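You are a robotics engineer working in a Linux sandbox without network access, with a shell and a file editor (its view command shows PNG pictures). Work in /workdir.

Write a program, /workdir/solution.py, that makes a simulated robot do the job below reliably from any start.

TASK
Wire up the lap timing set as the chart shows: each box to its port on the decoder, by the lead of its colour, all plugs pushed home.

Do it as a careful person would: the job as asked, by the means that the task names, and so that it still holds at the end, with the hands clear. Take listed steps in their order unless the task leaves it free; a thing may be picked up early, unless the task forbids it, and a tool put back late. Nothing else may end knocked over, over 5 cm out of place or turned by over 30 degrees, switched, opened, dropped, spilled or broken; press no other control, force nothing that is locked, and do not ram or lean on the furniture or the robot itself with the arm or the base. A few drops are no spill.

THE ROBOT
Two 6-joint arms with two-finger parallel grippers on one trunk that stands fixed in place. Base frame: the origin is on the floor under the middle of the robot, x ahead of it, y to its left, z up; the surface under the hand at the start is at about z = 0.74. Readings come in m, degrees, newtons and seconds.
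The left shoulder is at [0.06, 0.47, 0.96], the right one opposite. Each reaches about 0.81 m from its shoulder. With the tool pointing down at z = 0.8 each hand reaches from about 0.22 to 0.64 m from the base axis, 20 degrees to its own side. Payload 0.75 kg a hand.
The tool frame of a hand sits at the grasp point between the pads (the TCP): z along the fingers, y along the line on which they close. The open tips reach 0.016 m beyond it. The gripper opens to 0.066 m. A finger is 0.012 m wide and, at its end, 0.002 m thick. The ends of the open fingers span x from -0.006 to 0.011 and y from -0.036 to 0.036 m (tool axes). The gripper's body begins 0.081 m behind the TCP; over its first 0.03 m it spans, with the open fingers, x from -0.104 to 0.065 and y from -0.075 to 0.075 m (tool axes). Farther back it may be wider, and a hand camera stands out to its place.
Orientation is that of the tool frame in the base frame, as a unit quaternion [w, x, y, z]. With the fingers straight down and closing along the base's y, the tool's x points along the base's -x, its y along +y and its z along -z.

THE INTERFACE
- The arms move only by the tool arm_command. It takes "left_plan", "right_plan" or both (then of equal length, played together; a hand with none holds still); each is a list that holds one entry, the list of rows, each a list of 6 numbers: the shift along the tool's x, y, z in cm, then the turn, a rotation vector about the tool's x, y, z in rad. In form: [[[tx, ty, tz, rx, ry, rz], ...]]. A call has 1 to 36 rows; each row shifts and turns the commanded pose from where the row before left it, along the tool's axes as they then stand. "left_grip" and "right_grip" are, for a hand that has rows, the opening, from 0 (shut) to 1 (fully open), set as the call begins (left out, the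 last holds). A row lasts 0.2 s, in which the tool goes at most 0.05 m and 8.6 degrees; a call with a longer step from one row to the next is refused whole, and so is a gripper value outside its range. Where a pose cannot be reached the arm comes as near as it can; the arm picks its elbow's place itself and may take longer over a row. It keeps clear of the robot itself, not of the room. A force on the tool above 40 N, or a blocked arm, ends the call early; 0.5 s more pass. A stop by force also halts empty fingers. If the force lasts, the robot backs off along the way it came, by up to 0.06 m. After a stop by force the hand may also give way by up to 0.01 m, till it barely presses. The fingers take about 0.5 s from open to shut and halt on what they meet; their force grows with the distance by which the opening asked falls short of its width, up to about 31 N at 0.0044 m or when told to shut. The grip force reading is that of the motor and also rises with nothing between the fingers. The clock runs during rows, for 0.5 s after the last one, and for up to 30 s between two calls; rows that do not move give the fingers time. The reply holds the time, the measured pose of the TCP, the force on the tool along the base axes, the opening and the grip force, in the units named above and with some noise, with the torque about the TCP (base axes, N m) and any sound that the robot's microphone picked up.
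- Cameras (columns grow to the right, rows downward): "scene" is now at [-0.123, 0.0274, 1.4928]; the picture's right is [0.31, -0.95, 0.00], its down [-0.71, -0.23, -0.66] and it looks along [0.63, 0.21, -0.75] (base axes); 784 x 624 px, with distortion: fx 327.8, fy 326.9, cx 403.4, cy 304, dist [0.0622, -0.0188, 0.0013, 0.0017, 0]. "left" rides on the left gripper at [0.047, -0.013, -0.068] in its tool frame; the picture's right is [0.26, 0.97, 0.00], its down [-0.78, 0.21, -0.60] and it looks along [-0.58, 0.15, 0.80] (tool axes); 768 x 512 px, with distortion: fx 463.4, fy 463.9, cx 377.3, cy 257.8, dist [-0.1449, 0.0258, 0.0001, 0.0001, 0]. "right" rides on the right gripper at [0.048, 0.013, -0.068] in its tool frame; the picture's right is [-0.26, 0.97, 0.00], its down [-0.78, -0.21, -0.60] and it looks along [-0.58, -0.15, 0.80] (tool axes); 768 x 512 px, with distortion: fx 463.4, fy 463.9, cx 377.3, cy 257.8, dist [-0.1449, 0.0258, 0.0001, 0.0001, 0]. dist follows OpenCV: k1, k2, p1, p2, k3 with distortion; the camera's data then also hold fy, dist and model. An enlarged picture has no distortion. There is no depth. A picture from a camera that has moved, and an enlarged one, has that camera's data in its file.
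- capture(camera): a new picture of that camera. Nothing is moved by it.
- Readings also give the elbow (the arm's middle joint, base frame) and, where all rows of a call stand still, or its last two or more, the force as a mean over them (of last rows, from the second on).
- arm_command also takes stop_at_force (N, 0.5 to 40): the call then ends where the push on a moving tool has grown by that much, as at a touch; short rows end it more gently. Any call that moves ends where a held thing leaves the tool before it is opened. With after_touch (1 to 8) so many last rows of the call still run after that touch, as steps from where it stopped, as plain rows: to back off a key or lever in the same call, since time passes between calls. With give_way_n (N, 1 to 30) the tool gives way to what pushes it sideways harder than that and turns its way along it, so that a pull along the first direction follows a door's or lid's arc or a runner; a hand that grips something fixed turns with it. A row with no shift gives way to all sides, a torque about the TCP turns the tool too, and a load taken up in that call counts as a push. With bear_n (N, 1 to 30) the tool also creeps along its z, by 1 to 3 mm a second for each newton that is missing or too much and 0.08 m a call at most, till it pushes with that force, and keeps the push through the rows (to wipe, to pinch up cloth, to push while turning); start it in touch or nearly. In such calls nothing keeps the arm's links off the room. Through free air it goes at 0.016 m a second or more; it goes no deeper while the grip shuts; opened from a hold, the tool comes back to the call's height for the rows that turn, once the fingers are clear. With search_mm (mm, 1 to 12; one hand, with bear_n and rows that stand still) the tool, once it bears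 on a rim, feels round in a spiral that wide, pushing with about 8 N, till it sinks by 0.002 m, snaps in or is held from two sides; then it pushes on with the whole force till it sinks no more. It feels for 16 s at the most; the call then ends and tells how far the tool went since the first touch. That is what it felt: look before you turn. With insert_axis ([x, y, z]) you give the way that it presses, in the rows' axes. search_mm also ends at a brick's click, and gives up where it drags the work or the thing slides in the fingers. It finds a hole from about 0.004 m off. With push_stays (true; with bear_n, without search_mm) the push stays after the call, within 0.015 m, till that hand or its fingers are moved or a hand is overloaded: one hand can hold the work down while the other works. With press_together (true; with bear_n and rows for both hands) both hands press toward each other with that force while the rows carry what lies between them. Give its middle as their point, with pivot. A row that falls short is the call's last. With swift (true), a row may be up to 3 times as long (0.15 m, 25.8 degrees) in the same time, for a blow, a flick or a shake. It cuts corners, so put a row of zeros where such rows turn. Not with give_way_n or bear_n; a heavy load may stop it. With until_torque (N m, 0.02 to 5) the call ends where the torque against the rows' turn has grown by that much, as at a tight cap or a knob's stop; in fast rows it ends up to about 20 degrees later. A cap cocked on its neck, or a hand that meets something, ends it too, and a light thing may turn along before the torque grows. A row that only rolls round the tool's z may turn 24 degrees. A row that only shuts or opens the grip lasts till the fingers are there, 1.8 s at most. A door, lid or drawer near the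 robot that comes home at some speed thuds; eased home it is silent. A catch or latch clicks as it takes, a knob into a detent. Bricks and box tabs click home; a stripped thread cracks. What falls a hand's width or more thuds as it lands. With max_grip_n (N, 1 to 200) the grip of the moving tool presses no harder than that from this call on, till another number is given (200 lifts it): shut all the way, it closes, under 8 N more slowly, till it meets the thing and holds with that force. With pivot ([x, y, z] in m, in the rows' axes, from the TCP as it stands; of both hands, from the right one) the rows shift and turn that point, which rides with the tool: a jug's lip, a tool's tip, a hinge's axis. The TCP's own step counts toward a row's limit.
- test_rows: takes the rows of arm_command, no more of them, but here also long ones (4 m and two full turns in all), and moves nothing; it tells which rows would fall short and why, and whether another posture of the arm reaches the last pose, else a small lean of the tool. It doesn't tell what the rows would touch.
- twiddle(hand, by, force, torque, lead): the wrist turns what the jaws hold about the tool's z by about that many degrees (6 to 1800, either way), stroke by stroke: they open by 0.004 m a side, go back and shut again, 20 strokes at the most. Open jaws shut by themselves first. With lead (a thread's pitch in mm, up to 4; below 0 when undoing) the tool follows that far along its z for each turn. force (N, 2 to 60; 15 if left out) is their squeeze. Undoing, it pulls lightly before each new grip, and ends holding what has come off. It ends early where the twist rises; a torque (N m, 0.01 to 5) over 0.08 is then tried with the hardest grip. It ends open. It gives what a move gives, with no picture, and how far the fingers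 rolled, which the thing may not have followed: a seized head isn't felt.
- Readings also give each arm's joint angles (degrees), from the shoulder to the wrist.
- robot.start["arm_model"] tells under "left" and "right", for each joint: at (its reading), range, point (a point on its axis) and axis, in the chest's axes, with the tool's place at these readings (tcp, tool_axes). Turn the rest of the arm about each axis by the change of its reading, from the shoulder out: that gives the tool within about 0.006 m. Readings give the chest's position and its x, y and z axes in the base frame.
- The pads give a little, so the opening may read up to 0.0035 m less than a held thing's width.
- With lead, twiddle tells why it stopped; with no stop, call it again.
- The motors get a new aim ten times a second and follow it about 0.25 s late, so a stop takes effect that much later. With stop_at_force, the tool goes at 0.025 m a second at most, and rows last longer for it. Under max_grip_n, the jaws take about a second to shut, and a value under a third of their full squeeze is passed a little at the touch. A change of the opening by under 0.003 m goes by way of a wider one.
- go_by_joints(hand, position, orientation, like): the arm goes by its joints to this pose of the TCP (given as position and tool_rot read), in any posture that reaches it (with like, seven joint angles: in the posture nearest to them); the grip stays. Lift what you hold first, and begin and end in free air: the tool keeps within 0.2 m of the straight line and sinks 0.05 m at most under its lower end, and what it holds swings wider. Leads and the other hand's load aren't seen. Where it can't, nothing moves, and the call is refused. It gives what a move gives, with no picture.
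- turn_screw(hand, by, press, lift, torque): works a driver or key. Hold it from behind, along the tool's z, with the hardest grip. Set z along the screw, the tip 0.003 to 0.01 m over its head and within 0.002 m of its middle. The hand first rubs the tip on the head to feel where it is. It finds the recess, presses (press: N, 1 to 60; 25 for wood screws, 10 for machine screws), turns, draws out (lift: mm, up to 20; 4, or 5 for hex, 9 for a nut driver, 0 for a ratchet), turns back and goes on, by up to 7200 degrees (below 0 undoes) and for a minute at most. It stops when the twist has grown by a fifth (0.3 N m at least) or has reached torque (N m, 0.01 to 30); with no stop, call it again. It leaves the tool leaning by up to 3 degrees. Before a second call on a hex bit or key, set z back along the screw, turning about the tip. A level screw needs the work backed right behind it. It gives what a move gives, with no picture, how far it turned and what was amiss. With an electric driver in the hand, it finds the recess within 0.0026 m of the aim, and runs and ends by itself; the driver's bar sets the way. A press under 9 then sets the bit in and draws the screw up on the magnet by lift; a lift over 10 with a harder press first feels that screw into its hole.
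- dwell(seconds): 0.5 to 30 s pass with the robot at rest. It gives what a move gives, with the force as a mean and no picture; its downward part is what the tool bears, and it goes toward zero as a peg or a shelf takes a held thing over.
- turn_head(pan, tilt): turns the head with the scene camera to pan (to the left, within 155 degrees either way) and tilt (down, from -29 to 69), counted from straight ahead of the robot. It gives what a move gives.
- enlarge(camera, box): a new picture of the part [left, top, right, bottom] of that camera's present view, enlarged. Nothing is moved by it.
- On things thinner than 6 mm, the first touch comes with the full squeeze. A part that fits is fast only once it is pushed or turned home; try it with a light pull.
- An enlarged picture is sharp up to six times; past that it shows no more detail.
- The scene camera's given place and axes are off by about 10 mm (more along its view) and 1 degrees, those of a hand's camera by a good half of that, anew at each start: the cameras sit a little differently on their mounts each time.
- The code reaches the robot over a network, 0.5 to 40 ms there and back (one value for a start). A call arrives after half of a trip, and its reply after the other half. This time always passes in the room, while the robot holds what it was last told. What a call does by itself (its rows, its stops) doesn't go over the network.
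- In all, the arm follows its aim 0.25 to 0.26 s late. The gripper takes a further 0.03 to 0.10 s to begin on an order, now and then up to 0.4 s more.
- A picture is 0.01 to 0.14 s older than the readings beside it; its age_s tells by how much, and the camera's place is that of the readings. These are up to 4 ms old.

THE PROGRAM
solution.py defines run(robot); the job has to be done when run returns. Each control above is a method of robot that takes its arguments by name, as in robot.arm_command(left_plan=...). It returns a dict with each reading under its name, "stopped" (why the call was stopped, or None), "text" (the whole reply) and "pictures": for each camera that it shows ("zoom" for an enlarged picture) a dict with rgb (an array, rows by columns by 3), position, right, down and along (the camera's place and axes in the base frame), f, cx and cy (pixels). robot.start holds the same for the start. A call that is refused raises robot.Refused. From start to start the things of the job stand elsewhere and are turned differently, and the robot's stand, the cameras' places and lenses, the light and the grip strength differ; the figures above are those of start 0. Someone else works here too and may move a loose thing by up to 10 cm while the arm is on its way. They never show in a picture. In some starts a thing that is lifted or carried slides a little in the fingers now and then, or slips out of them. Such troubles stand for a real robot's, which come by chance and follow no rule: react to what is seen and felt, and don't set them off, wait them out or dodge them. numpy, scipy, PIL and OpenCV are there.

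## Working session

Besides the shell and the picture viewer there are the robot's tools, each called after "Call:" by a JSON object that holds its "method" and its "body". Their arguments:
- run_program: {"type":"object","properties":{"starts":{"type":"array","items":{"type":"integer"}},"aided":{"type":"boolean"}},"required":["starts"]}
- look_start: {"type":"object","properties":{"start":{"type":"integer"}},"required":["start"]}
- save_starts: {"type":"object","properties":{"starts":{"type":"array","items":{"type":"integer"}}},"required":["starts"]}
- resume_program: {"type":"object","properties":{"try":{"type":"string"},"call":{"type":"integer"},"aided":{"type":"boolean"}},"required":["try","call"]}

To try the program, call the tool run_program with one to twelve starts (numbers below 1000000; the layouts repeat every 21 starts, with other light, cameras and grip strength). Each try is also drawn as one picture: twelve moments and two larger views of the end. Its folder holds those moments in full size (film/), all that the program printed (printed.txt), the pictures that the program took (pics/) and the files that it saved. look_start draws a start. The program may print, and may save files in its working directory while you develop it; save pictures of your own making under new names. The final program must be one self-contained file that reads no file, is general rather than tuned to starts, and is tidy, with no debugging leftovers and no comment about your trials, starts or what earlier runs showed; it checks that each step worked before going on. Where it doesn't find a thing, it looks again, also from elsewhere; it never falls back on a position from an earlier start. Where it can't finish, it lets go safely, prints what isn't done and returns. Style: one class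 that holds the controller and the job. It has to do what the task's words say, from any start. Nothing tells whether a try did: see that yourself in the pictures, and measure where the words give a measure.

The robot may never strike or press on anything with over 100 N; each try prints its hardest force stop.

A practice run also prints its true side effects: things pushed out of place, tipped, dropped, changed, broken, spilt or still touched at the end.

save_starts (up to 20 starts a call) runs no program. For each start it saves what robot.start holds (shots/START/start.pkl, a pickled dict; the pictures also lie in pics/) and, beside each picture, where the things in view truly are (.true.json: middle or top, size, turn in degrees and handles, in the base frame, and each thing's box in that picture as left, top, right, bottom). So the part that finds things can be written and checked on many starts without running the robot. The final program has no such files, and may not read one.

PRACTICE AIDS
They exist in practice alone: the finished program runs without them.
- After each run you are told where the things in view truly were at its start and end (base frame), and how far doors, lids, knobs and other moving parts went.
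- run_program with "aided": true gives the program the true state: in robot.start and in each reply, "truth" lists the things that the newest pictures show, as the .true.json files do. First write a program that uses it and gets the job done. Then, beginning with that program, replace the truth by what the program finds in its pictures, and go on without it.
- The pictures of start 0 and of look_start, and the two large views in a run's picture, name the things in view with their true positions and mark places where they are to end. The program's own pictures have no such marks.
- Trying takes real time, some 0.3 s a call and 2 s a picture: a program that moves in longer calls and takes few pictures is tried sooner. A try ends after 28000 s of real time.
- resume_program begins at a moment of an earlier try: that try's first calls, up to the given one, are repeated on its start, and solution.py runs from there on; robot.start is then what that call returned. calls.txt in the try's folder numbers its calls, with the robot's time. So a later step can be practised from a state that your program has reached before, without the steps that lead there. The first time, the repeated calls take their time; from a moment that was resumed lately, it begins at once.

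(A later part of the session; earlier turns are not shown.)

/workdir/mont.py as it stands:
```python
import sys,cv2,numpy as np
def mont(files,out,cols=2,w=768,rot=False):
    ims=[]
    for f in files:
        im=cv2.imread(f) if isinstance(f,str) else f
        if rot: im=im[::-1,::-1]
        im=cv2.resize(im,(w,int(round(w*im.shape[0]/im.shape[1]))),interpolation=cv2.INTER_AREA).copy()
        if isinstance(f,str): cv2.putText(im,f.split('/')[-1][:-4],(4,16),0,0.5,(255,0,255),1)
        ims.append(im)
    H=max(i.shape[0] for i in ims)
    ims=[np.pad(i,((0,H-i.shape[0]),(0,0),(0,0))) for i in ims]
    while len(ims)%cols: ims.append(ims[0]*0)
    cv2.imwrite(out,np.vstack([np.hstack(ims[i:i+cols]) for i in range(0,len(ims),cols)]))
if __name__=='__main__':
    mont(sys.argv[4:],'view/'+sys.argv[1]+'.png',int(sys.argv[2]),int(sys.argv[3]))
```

Call:
{"method": "run_program", "body": {"starts": [134,135,136,137,138,139,140,141,142,143,144,145], "aided": false}}

```text
start 134: the program ran to its end; ended at 737 s after 615 calls; force stops 0; side effects: none; picture: runs/030_start134/film.png
truly, at the start (base frame, m): yellow lead middle [0.244, 0.168, 0.744]; yellow plug middle [0.364, 0.207, 0.747], turned -87.0 degrees; yellow plug middle [0.368, 0.139, 0.747], turned -87.0 degrees; red lead middle [0.316, 0.344, 0.743]; red plug middle [0.414, 0.408, 0.747], turned -73.0 degrees; red plug middle [0.432, 0.347, 0.747], turned -73.0 degrees; blue lead middle [0.31, -0.199, 0.744]; blue plug middle [0.395, -0.119, 0.746], turned -63.0 degrees; blue plug middle [0.422, -0.177, 0.746], turned -64.0 degrees; green lead middle [0.282, -0.316, 0.743]; green plug middle [0.393, -0.281, 0.747], turned -86.0 degrees; green plug middle [0.399, -0.339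, 0.747], turned -87.0 degrees; white lead middle [0.26, 0.032, 0.744]; white plug middle [0.372, 0.058, 0.747], turned -96.0 degrees; white plug middle [0.374, -0.006, 0.747], turned -92.0 degrees
truly, at the end (base frame, m): yellow lead middle [0.382, 0.209, 0.763]; yellow plug middle [0.475, 0.37, 0.785], turned -90.0 degrees; yellow plug middle [0.475, 0.1, 0.785], turned -90.0 degrees; red lead middle [0.358, 0.139, 0.76]; red plug middle [0.465, 0.235, 0.786], turned -89.0 degrees; red plug middle [0.464, 0.05, 0.786], turned -90.0 degrees; blue lead middle [0.36, -0.112, 0.757]; blue plug middle [0.464, 0.0, 0.785], turned -88.0 degrees; blue plug middle [0.464, -0.215, 0.784], turned -90.0 degrees; green lead middle [0.371, -0.198, 0.759]; green plug middle [0.467, -0.05, 0.785], turned -90.0 degrees; green plug middle [0.467, -0.318, 0.785], turned -91.0 degrees; white lead middle [0.373, -0.241, 0.764]; white plug middle [0.466, -0.1, 0.785], turned -89.0 degrees; white plug middle [0.467, -0.402, 0.785], turned -91.0 degrees
white lead, decoder end: the plug does not go into its port
red lead, box end: a cable hangs on the plug

start 135: the program ran to its end; ended at 520 s after 420 calls; force stops 0; side effects: none; picture: runs/030_start135/film.png
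truly, at the start (base frame, m): yellow lead middle [0.254, 0.237, 0.743]; yellow plug middle [0.374, 0.195, 0.747], turned -121.0 degrees; yellow plug middle [0.339, 0.144, 0.747], turned -124.0 degrees; red lead middle [0.306, 0.32, 0.744]; red plug middle [0.423, 0.33, 0.747], turned -102.0 degrees; red plug middle [0.408, 0.268, 0.747], turned -100.0 degrees; blue lead middle [0.276, -0.209, 0.743]; blue plug middle [0.391, -0.191, 0.746], turned -97.0 degrees; blue plug middle [0.383, -0.254, 0.746], turned -97.0 degrees; green lead middle [0.3, -0.399, 0.743]; green plug middle [0.396, -0.329, 0.747], turned -70.0 degrees; green plug middle [0.418, -0.388, 0.747], turned -70.0 degrees; white lead middle [0.285, -0.06, 0.743]; white plug middle [0.403, -0.047, 0.747], turned -99.0 degrees; white plug middle [0.393, -0.11, 0.747], turned -99.0 degrees
truly, at the end (base frame, m): yellow lead middle [0.367, 0.229, 0.757]; yellow plug middle [0.475, 0.37, 0.785], turned -89.0 degrees; yellow plug middle [0.475, 0.1, 0.785], turned -90.0 degrees; red lead middle [0.364, 0.148, 0.763]; red plug middle [0.465, 0.235, 0.785], turned -89.0 degrees; red plug middle [0.465, 0.05, 0.785], turned -89.0 degrees; blue lead middle [0.36, -0.11, 0.758]; blue plug middle [0.464, 0.0, 0.785], turned -89.0 degrees; blue plug middle [0.464, -0.215, 0.785], turned -90.0 degrees; green lead middle [0.37, -0.189, 0.762]; green plug middle [0.467, -0.318, 0.785], turned 90.0 degrees; green plug middle [0.466, -0.05, 0.785], turned 90.0 degrees; white lead middle [0.371, -0.248, 0.764]; white plug middle [0.467, -0.1, 0.785], turned -89.0 degrees; white plug middle [0.467, -0.402, 0.785], turned -91.0 degrees

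start 136: the program ran to its end; ended at 607 s after 496 calls; force stops 1, the hardest at 40 N; side effects: none; picture: runs/030_start136/film.png
truly, at the start (base frame, m): yellow lead middle [0.32, 0.095, 0.745]; yellow plug middle [0.416, 0.16, 0.747], turned -76.0 degrees; yellow plug middle [0.455, 0.107, 0.747], turned -70.0 degrees; red lead middle [0.3, 0.224, 0.743]; red plug middle [0.384, 0.302, 0.747], turned -61.0 degrees; red plug middle [0.415, 0.247, 0.747], turned -69.0 degrees; blue lead middle [0.314, -0.187, 0.743]; blue plug middle [0.428, -0.206, 0.746], turned -116.0 degrees; blue plug middle [0.401, -0.263, 0.746], turned -116.0 degrees; green lead middle [0.354, -0.314, 0.743]; green plug middle [0.477, -0.272, 0.747], turned -121.0 degrees; green plug middle [0.444, -0.326, 0.747], turned -121.0 degrees; white lead middle [0.347, 0.033, 0.743]; white plug middle [0.461, -0.001, 0.747], turned -122.0 degrees; white plug middle [0.426, -0.055, 0.747], turned -122.0 degrees
truly, at the end (base frame, m): yellow lead middle [0.416, 0.173, 0.762]; yellow plug middle [0.525, 0.32, 0.785], turned -90.0 degrees; yellow plug middle [0.525, 0.05, 0.785], turned -90.0 degrees; red lead middle [0.413, 0.107, 0.765]; red plug middle [0.515, 0.185, 0.784], turned -90.0 degrees; red plug middle [0.515, 0.0, 0.785], turned -90.0 degrees; blue lead middle [0.41, -0.154, 0.757]; blue plug middle [0.514, -0.05, 0.785], turned -90.0 degrees; blue plug middle [0.514, -0.265, 0.784], turned -90.0 degrees; green lead middle [0.424, -0.26, 0.764]; green plug middle [0.517, -0.1, 0.785], turned -91.0 degrees; green plug middle [0.517, -0.368, 0.785], turned -90.0 degrees; white lead middle [0.422, -0.3, 0.764]; white plug middle [0.517, -0.15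, 0.785], turned -89.0 degrees; white plug middle [0.517, -0.452, 0.785], turned -91.0 degrees
blue lead, decoder end: the plug has slipped out of the fingers

start 137: the program ran to its end; ended at 668 s after 520 calls; force stops 1, the hardest at 40 N; side effects: none; picture: runs/030_start137/film.png
truly, at the start (base frame, m): yellow lead middle [0.352, 0.122, 0.743]; yellow plug middle [0.47, 0.166, 0.747], turned -84.0 degrees; yellow plug middle [0.477, 0.103, 0.747], turned -84.0 degrees; red lead middle [0.359, 0.266, 0.743]; red plug middle [0.458, 0.326, 0.747], turned -75.0 degrees; red plug middle [0.475, 0.265, 0.747], turned -75.0 degrees; blue lead middle [0.345, -0.162, 0.743]; blue plug middle [0.458, -0.133, 0.746], turned -92.0 degrees; blue plug middle [0.456, -0.197, 0.746], turned -92.0 degrees; green lead middle [0.332, -0.455, 0.743]; green plug middle [0.424, -0.38, 0.747], turned -67.0 degrees; green plug middle [0.449, -0.439, 0.747], turned -67.0 degrees; white lead middle [0.326, 0.012, 0.744]; white plug middle [0.442, 0.036, 0.747], turned -92.0 degrees; white plug middle [0.438, -0.027, 0.747], turned -95.0 degrees
truly, at the end (base frame, m): yellow lead middle [0.416, 0.174, 0.761]; yellow plug middle [0.525, 0.32, 0.785], turned -90.0 degrees; yellow plug middle [0.525, 0.05, 0.785], turned -90.0 degrees; red lead middle [0.412, 0.109, 0.763]; red plug middle [0.514, 0.184, 0.784], turned -89.0 degrees; red plug middle [0.514, 0.001, 0.785], turned -93.0 degrees; blue lead middle [0.411, -0.159, 0.759]; blue plug middle [0.514, -0.05, 0.786], turned -90.0 degrees; blue plug middle [0.514, -0.265, 0.785], turned -90.0 degrees; green lead middle [0.419, -0.241, 0.761]; green plug middle [0.517, -0.1, 0.785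], turned -90.0 degrees; green plug middle [0.517, -0.368, 0.785], turned -91.0 degrees; white lead middle [0.42, -0.296, 0.767]; white plug middle [0.517, -0.151, 0.785], turned -89.0 degrees; white plug middle [0.517, -0.452, 0.785], turned -91.0 degrees
white lead, box end: the plug has swung in the fingers

start 138: the program ran to its end; ended at 639 s after 528 calls; force stops 0; side effects: none; picture: runs/030_start138/film.png
truly, at the start (base frame, m): yellow lead middle [0.281, 0.143, 0.743]; yellow plug middle [0.386, 0.192, 0.747], turned -81.0 degrees; yellow plug middle [0.413, 0.146, 0.747], turned -79.0 degrees; red lead middle [0.363, 0.286, 0.743]; red plug middle [0.445, 0.368, 0.747], turned -62.0 degrees; red plug middle [0.476, 0.312, 0.747], turned -61.0 degrees; blue lead middle [0.325, -0.12, 0.744]; blue plug middle [0.404, -0.034, 0.746], turned -58.0 degrees; blue plug middle [0.437, -0.089, 0.746], turned -58.0 degrees; green lead middle [0.363, -0.225, 0.743]; green plug middle [0.476, -0.188, 0.747], turned -86.0 degrees; green plug middle [0.479, -0.251, 0.747], turned -87.0 degrees; white lead middle [0.342, 0.078, 0.743]; white plug middle [0.46, 0.078, 0.747], turned -106.0 degrees; white plug middle [0.443, 0.017, 0.747], turned -106.0 degrees
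truly, at the end (base frame, m): yellow lead middle [0.42, 0.264, 0.761]; yellow plug middle [0.525, 0.42, 0.785], turned -90.0 degrees; yellow plug middle [0.525, 0.15, 0.785], turned -90.0 degrees; red lead middle [0.408, 0.199, 0.757]; red plug middle [0.515, 0.285, 0.785], turned -89.0 degrees; red plug middle [0.515, 0.1, 0.785], turned -90.0 degrees; blue lead middle [0.41, -0.059, 0.758]; blue plug middle [0.514, 0.049, 0.785], turned -89.0 degrees; blue plug middle [0.514, -0.165, 0.785], turned -91.0 degrees; green lead middle [0.421, -0.144, 0.76]; green plug middle [0.516, -0.001, 0.785], turned -88.0 degrees; green plug middle [0.517, -0.268, 0.785], turned -90.0 degrees; white lead middle [0.423, -0.195, 0.763]; white plug middle [0.517, -0.05, 0.785], turned -89.0 degrees; white plug middle [0.517, -0.352, 0.785], turned -91.0 degrees
yellow lead, box end: the left hand cannot bring the plug to its port
yellow lead, box end: the plug has swung in the fingers
red lead, box end: a cable hangs on the plug

start 139: the program ran to its end; ended at 645 s after 509 calls; force stops 6, the hardest at 40 N; side effects: none; picture: runs/030_start139/film.png
truly, at the start (base frame, m): yellow lead middle [0.256, 0.196, 0.745]; yellow plug middle [0.385, 0.2, 0.747], turned -103.0 degrees; yellow plug middle [0.365, 0.139, 0.747], turned -102.0 degrees; red lead middle [0.299, 0.274, 0.743]; red plug middle [0.402, 0.327, 0.747], turned -79.0 degrees; red plug middle [0.414, 0.265, 0.747], turned -79.0 degrees; blue lead middle [0.31, -0.03, 0.743]; blue plug middle [0.423, -0.057, 0.746], turned -118.0 degrees; blue plug middle [0.391, -0.112, 0.746], turned -119.0 degrees; green lead middle [0.308, -0.362, 0.743]; green plug middle [0.38, -0.268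, 0.747], turned -53.0 degrees; green plug middle [0.419, -0.319, 0.747], turned -53.0 degrees; white lead middle [0.285, 0.069, 0.745]; white plug middle [0.401, 0.097, 0.747], turned -88.0 degrees; white plug middle [0.398, 0.035, 0.747], turned -94.0 degrees
truly, at the end (base frame, m): yellow lead middle [0.37, 0.261, 0.764]; yellow plug middle [0.475, 0.42, 0.785], turned -90.0 degrees; yellow plug middle [0.475, 0.15, 0.785], turned -90.0 degrees; red lead middle [0.361, 0.219, 0.76]; red plug middle [0.465, 0.284, 0.785], turned -88.0 degrees; red plug middle [0.465, 0.1, 0.785], turned -90.0 degrees; blue lead middle [0.363, -0.052, 0.758]; blue plug middle [0.464, 0.049, 0.785], turned -88.0 degrees; blue plug middle [0.464, -0.165, 0.785], turned -90.0 degrees; green lead middle [0.366, -0.135, 0.762]; green plug middle [0.467, 0.0, 0.785], turned -90.0 degrees; green plug middle [0.467, -0.268, 0.785], turned -90.0 degrees; white lead middle [0.412, -0.2, 0.775]; white plug middle [0.467, -0.051, 0.785], turned -89.0 degrees; white plug middle [0.467, -0.352, 0.785], turned -91.0 degrees
white lead, box end: the plug lies out of the right hand's reach

start 140: the program ran to its end; ended at 570 s after 462 calls; force stops 0; side effects: none; picture: runs/030_start140/film.png
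truly, at the start (base frame, m): yellow lead middle [0.309, 0.196, 0.744]; yellow plug middle [0.445, 0.224, 0.747], turned -90.0 degrees; yellow plug middle [0.42, 0.149, 0.747], turned -96.0 degrees; red lead middle [0.268, 0.344, 0.742]; red plug middle [0.352, 0.424, 0.747], turned -62.0 degrees; red plug middle [0.381, 0.368, 0.747], turned -62.0 degrees; blue lead middle [0.297, -0.054, 0.743]; blue plug middle [0.413, -0.062, 0.746], turned -109.0 degrees; blue plug middle [0.391, -0.122, 0.746], turned -111.0 degrees; green lead middle [0.356, -0.235, 0.743]; green plug middle [0.469, -0.2, 0.747], turned -89.0 degrees; green plug middle [0.471, -0.264, 0.747], turned -89.0 degrees; white lead middle [0.293, 0.085, 0.743]; white plug middle [0.43, 0.062, 0.747], turned -110.0 degrees; white plug middle [0.366, 0.014, 0.747], turned -115.0 degrees
truly, at the end (base frame, m): yellow lead middle [0.416, 0.282, 0.762]; yellow plug middle [0.525, 0.42, 0.785], turned -90.0 degrees; yellow plug middle [0.525, 0.15, 0.785], turned -90.0 degrees; red lead middle [0.407, 0.195, 0.758]; red plug middle [0.514, 0.285, 0.785], turned -89.0 degrees; red plug middle [0.515, 0.1, 0.785], turned -91.0 degrees; blue lead middle [0.411, -0.059, 0.757]; blue plug middle [0.514, 0.05, 0.784], turned -90.0 degrees; blue plug middle [0.514, -0.165, 0.785], turned -90.0 degrees; green lead middle [0.42, -0.136, 0.759]; green plug middle [0.517, 0.0, 0.785], turned -90.0 degrees; green plug middle [0.517, -0.268, 0.785], turned -90.0 degrees; white lead middle [0.422, -0.197, 0.762]; white plug middle [0.517, -0.05, 0.785], turned -89.0 degrees; white plug middle [0.517, -0.352, 0.785], turned -91.0 degrees

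start 141: the program ran to its end; ended at 900 s after 702 calls; force stops 5, the hardest at 40 N; side effects: none; picture: runs/030_start141/film.png
truly, at the start (base frame, m): yellow lead middle [0.298, -0.008, 0.743]; yellow plug middle [0.403, 0.062, 0.747], turned -70.0 degrees; yellow plug middle [0.425, 0.002, 0.747], turned -74.0 degrees; red lead middle [0.289, 0.155, 0.743]; red plug middle [0.396, 0.201, 0.747], turned -83.0 degrees; red plug middle [0.404, 0.138, 0.747], turned -83.0 degrees; blue lead middle [0.313, -0.217, 0.743]; blue plug middle [0.427, -0.191, 0.746], turned -93.0 degrees; blue plug middle [0.423, -0.255, 0.746], turned -93.0 degrees; green lead middle [0.319, -0.41, 0.743]; green plug middle [0.423, -0.352, 0.747], turned -76.0 degrees; green plug middle [0.438, -0.414, 0.747], turned -76.0 degrees; white lead middle [0.256, -0.124, 0.745]; white plug middle [0.371, -0.061, 0.747], turned -73.0 degrees; white plug middle [0.368, -0.143, 0.747], turned -82.0 degrees
truly, at the end (base frame, m): yellow lead middle [0.365, 0.128, 0.759]; yellow plug middle [0.475, 0.27, 0.785], turned -89.0 degrees; yellow plug middle [0.474, 0.0, 0.785], turned -90.0 degrees; red lead middle [0.369, 0.071, 0.76]; red plug middle [0.465, 0.135, 0.786], turned -90.0 degrees; red plug middle [0.465, -0.05, 0.785], turned -90.0 degrees; blue lead middle [0.394, -0.227, 0.78]; blue plug middle [0.464, -0.101, 0.785], turned 91.0 degrees; blue plug middle [0.463, -0.316, 0.784], turned 92.0 degrees; green lead middle [0.37, -0.294, 0.76]; green plug middle [0.467, -0.15, 0.785], turned -90.0 degrees; green plug middle [0.467, -0.418, 0.785], turned -90.0 degrees; white lead middle [0.375, -0.334, 0.767]; white plug middle [0.467, -0.2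, 0.785], turned -91.0 degrees; white plug middle [0.467, -0.502, 0.784], turned -90.0 degrees
white lead, box end: a cable hangs on the plug
blue lead, decoder end: the plug lay on its edge
blue lead, decoder end: the right arm: stopped in row 16 (right hand): the force on the tool passed its limit at 40 N (the readings are from after the stop); the commanded pose is now the measured one
blue lead, decoder end: the plug lay on its edge
blue lead, decoder end: the plug lay on its edge
blue lead, decoder end: the plug lay on its edge
blue lead, decoder end: the plug lay on its edge
blue lead, decoder end: the plug does not sit well in the fingers
blue lead, decoder end: the plug lay on its edge
blue lead, decoder end: the plug lay on its edge

start 142: the program ran to its end; ended at 923 s after 710 calls; force stops 2, the hardest at 40 N; side effects: none; picture: runs/030_start142/film.png
truly, at the start (base frame, m): yellow lead middle [0.269, 0.048, 0.746]; yellow plug middle [0.361, 0.137, 0.747], turned -61.0 degrees; yellow plug middle [0.389, 0.078, 0.747], turned -59.0 degrees; red lead middle [0.303, 0.37, 0.743]; red plug middle [0.419, 0.381, 0.747], turned -101.0 degrees; red plug middle [0.407, 0.318, 0.747], turned -101.0 degrees; blue lead middle [0.284, -0.065, 0.744]; blue plug middle [0.401, -0.073, 0.746], turned -112.0 degrees; blue plug middle [0.377, -0.133, 0.746], turned -111.0 degrees; green lead middle [0.309, -0.307, 0.743]; green plug middle [0.422, -0.345, 0.747], turned -124.0 degrees; green plug middle [0.386, -0.397, 0.747], turned -124.0 degrees; white lead middle [0.292, -0.001, 0.747]; white plug middle [0.407, 0.032, 0.747], turned -90.0 degrees; white plug middle [0.406, -0.031, 0.747], turned -91.0 degrees
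truly, at the end (base frame, m): yellow lead middle [0.364, 0.237, 0.775]; yellow plug middle [0.475, 0.1, 0.785], turned 91.0 degrees; yellow plug middle [0.475, 0.37, 0.785], turned 90.0 degrees; red lead middle [0.375, 0.178, 0.78]; red plug middle [0.465, 0.05, 0.785], turned -90.0 degrees; red plug middle [0.465, 0.235, 0.785], turned 92.0 degrees; blue lead middle [0.368, -0.137, 0.76]; blue plug middle [0.464, -0.215, 0.785], turned 90.0 degrees; blue plug middle [0.464, 0.0, 0.786], turned -89.0 degrees; green lead middle [0.386, -0.199, 0.779]; green plug middle [0.467, -0.318, 0.785], turned -91.0 degrees; green plug middle [0.467, -0.05, 0.785], turned -90.0 degrees; white lead middle [0.379, -0.252, 0.758]; white plug middle [0.467, -0.1, 0.785], turned -89.0 degrees; white plug middle [0.467, -0.402, 0.784], turned -91.0 degrees
white lead, decoder end: a cable hangs on the plug
blue lead, box end: the right arm: stopped in row 6 (right hand): the force on the tool passed its limit at 40 N (the readings are from after the stop); the commanded pose is now the measured one

start 143: the program ran to its end; ended at 580 s after 450 calls; force stops 0; side effects: none; picture: runs/030_start143/film.png
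truly, at the start (base frame, m): yellow lead middle [0.31, 0.124, 0.743]; yellow plug middle [0.406, 0.205, 0.747], turned -65.0 degrees; yellow plug middle [0.434, 0.148, 0.747], turned -65.0 degrees; red lead middle [0.307, 0.38, 0.743]; red plug middle [0.423, 0.373, 0.747], turned -109.0 degrees; red plug middle [0.402, 0.313, 0.747], turned -109.0 degrees; blue lead middle [0.272, -0.206, 0.743]; blue plug middle [0.337, -0.112, 0.746], turned -52.0 degrees; blue plug middle [0.378, -0.16, 0.746], turned -52.0 degrees; green lead middle [0.331, -0.327, 0.744]; green plug middle [0.45, -0.286, 0.747], turned -80.0 degrees; green plug middle [0.436, -0.328, 0.747], turned -74.0 degrees; white lead middle [0.271, 0.053, 0.744]; white plug middle [0.385, 0.087, 0.747], turned -89.0 degrees; white plug middle [0.386, 0.023, 0.747], turned -89.0 degrees
truly, at the end (base frame, m): yellow lead middle [0.366, 0.225, 0.759]; yellow plug middle [0.475, 0.37, 0.785], turned -90.0 degrees; yellow plug middle [0.475, 0.1, 0.785], turned -90.0 degrees; red lead middle [0.364, 0.159, 0.758]; red plug middle [0.465, 0.234, 0.784], turned -89.0 degrees; red plug middle [0.465, 0.05, 0.785], turned -89.0 degrees; blue lead middle [0.361, -0.111, 0.757]; blue plug middle [0.464, -0.001, 0.785], turned -88.0 degrees; blue plug middle [0.464, -0.214, 0.785], turned -93.0 degrees; green lead middle [0.372, -0.19, 0.757]; green plug middle [0.467, -0.05, 0.785], turned -90.0 degrees; green plug middle [0.467, -0.318, 0.785], turned -90.0 degrees; white lead middle [0.373, -0.248, 0.761]; white plug middle [0.467, -0.1, 0.785], turned -90.0 degrees; white plug middle [0.467, -0.402, 0.785], turned -91.0 degrees
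blue lead, decoder end: the right arm: stopped in row 13 (right hand): the held thing left the tool; the commanded pose is now the measured one

start 144: the program ran to its end; ended at 598 s after 491 calls; force stops 0; side effects: none; picture: runs/030_start144/film.png
truly, at the start (base frame, m): yellow lead middle [0.274, 0.069, 0.742]; yellow plug middle [0.385, 0.13, 0.747], turned -76.0 degrees; yellow plug middle [0.4, 0.068, 0.747], turned -76.0 degrees; red lead middle [0.343, 0.289, 0.743]; red plug middle [0.455, 0.32, 0.747], turned -91.0 degrees; red plug middle [0.455, 0.256, 0.747], turned -91.0 degrees; blue lead middle [0.288, -0.192, 0.743]; blue plug middle [0.399, -0.158, 0.746], turned -89.0 degrees; blue plug middle [0.4, -0.222, 0.746], turned -89.0 degrees; green lead middle [0.343, -0.338, 0.743]; green plug middle [0.461, -0.346, 0.747], turned -110.0 degrees; green plug middle [0.439, -0.406, 0.747], turned -110.0 degrees; white lead middle [0.355, -0.028, 0.743]; white plug middle [0.476, 0.003, 0.747], turned -109.0 degrees; white plug middle [0.455, -0.058, 0.747], turned -109.0 degrees
truly, at the end (base frame, m): yellow lead middle [0.416, 0.185, 0.761]; yellow plug middle [0.525, 0.32, 0.785], turned -90.0 degrees; yellow plug middle [0.525, 0.05, 0.785], turned -90.0 degrees; red lead middle [0.438, 0.114, 0.769]; red plug middle [0.515, 0.0, 0.785], turned -91.0 degrees; red plug middle [0.515, 0.185, 0.786], turned -90.0 degrees; blue lead middle [0.412, -0.155, 0.757]; blue plug middle [0.514, -0.05, 0.785], turned -89.0 degrees; blue plug middle [0.514, -0.265, 0.785], turned -90.0 degrees; green lead middle [0.419, -0.237, 0.757]; green plug middle [0.517, -0.1, 0.785], turned -90.0 degrees; green plug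 middle [0.517, -0.368, 0.785], turned -90.0 degrees; white lead middle [0.425, -0.303, 0.759]; white plug middle [0.517, -0.15, 0.785], turned -89.0 degrees; white plug middle [0.517, -0.452, 0.785], turned -90.0 degrees
blue lead, box end: the right arm: stopped in row 10 (right hand): the held thing left the tool; the commanded pose is now the measured one

start 145: the program ran to its end; ended at 627 s after 502 calls; force stops 0; side effects: none; picture: runs/030_start145/film.png
truly, at the start (base frame, m): yellow lead middle [0.297, 0.11, 0.744]; yellow plug middle [0.405, 0.176, 0.747], turned -73.0 degrees; yellow plug middle [0.424, 0.114, 0.747], turned -74.0 degrees; red lead middle [0.317, 0.294, 0.743]; red plug middle [0.433, 0.285, 0.747], turned -110.0 degrees; red plug middle [0.41, 0.225, 0.747], turned -110.0 degrees; blue lead middle [0.264, -0.228, 0.743]; blue plug middle [0.347, -0.148, 0.746], turned -60.0 degrees; blue plug middle [0.378, -0.203, 0.746], turned -68.0 degrees; green lead middle [0.282, -0.369, 0.743]; green plug middle [0.393, -0.322, 0.747], turned -84.0 degrees; green plug middle [0.399, -0.388, 0.747], turned -86.0 degrees; white lead middle [0.284, -0.015, 0.743]; white plug middle [0.395, 0.026, 0.747], turned -86.0 degrees; white plug middle [0.4, -0.038, 0.747], turned -86.0 degrees
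truly, at the end (base frame, m): yellow lead middle [0.366, 0.226, 0.759]; yellow plug middle [0.475, 0.37, 0.785], turned -89.0 degrees; yellow plug middle [0.475, 0.1, 0.785], turned -90.0 degrees; red lead middle [0.366, 0.168, 0.759]; red plug middle [0.465, 0.235, 0.786], turned -90.0 degrees; red plug middle [0.464, 0.05, 0.785], turned -90.0 degrees; blue lead middle [0.361, -0.109, 0.757]; blue plug middle [0.464, 0.0, 0.785], turned -89.0 degrees; blue plug middle [0.464, -0.215, 0.785], turned -91.0 degrees; green lead middle [0.369, -0.188, 0.757]; green plug middle [0.467, -0.05, 0.785], turned -90.0 degrees; green plug middle [0.467, -0.318, 0.785], turned -90.0 degrees; white lead middle [0.373, -0.25, 0.76]; white plug middle [0.466, -0.1, 0.785], turned -89.0 degrees; white plug middle [0.467, -0.402, 0.785], turned -91.0 degrees
white lead, decoder end: the right hand cannot bring the plug to its port
```

```bash
cd /workdir; cp solution.py old/good30.py; for s in 141; do ls runs/030_start$s/pics | grep png | sort -n | sed 's/.png//; s/_zoom/z/; s/_left/L/; s/_right/R/' | tail -n +24 | tr '\n' ' '; echo; done
```

```text
056R 059R 062z 063z 064z 067R 069R 078R 088z 089z 090z 093R 095R 102R 113z 114z 115z 117R 120R 128R 137z 138z 139z 142R 144R 149R 152R 169z 170z 171z 174R 176R 184R 187R 208z 209z 211z 213R 215R 224R 226R 238R 259z 260z 261z 264R 266R 281z 282z 283z 285R 288R 293R 295R 304z 305z 306z 308R 310R 322z 323z 324z 326R 328R 340z 341z 342z 345R 347R 363z 364z 365z 367R 369R 386z 387z 388z 391R 393R 401R 410z 411z 412z 414R 416R 428z 429z 430z 432R 434R 446z 447z 448z 450R 452R 460R 462R 481z 482z 483z 485L 487L 492L 494L 523z 524z 525z 527L 529L 534L 537L 560z 561z 562z 564L 566L 573L 575L 591z 592z 593z 595L 597L 604L 606L 622z 623z 624z 626R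 628R 635R 637R 661z 662z 663z 665R 667R 675R 677R 697L 699L 701L 706R 724R 726R 728R 730R 747R 749R 751R 753R 
```

View /workdir/runs/030_start142/film.png

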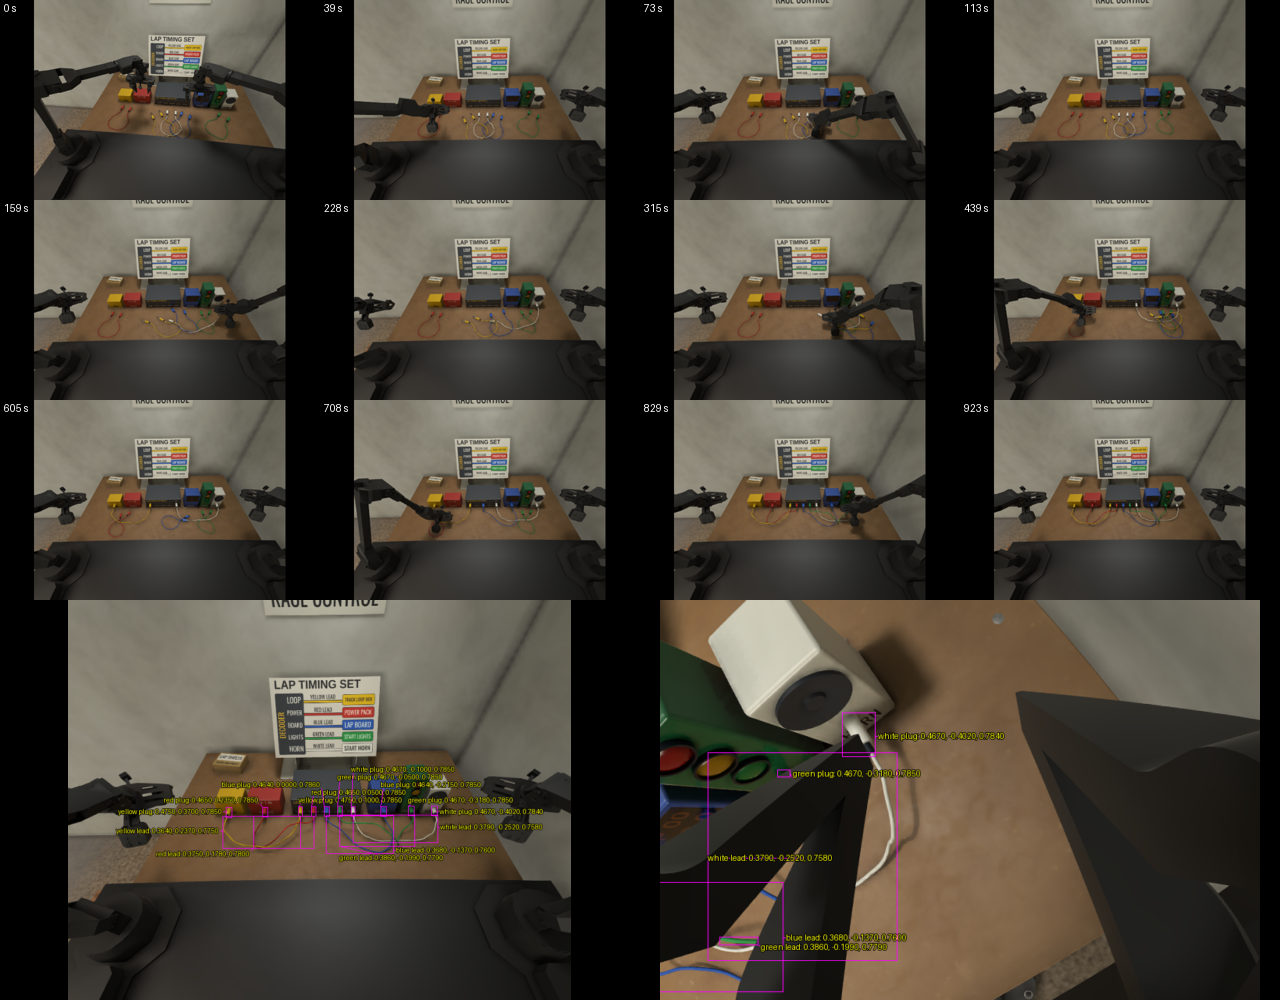

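```bash
cd /workdir && d=runs/030_start141/pics; python3 mont.py a 4 420 $d/261_zoom.png $d/266_right.png $d/283_zoom.png $d/288_right.png $d/293_right.png $d/306_zoom.png $d/310_right.png $d/328_right.png $d/347_right.png $d/369_right.png $d/393_right.png $d/401_right.png $d/416_right.png $d/434_right.png $d/452_right.png $d/460_right.png
```

```text
(no output)
```

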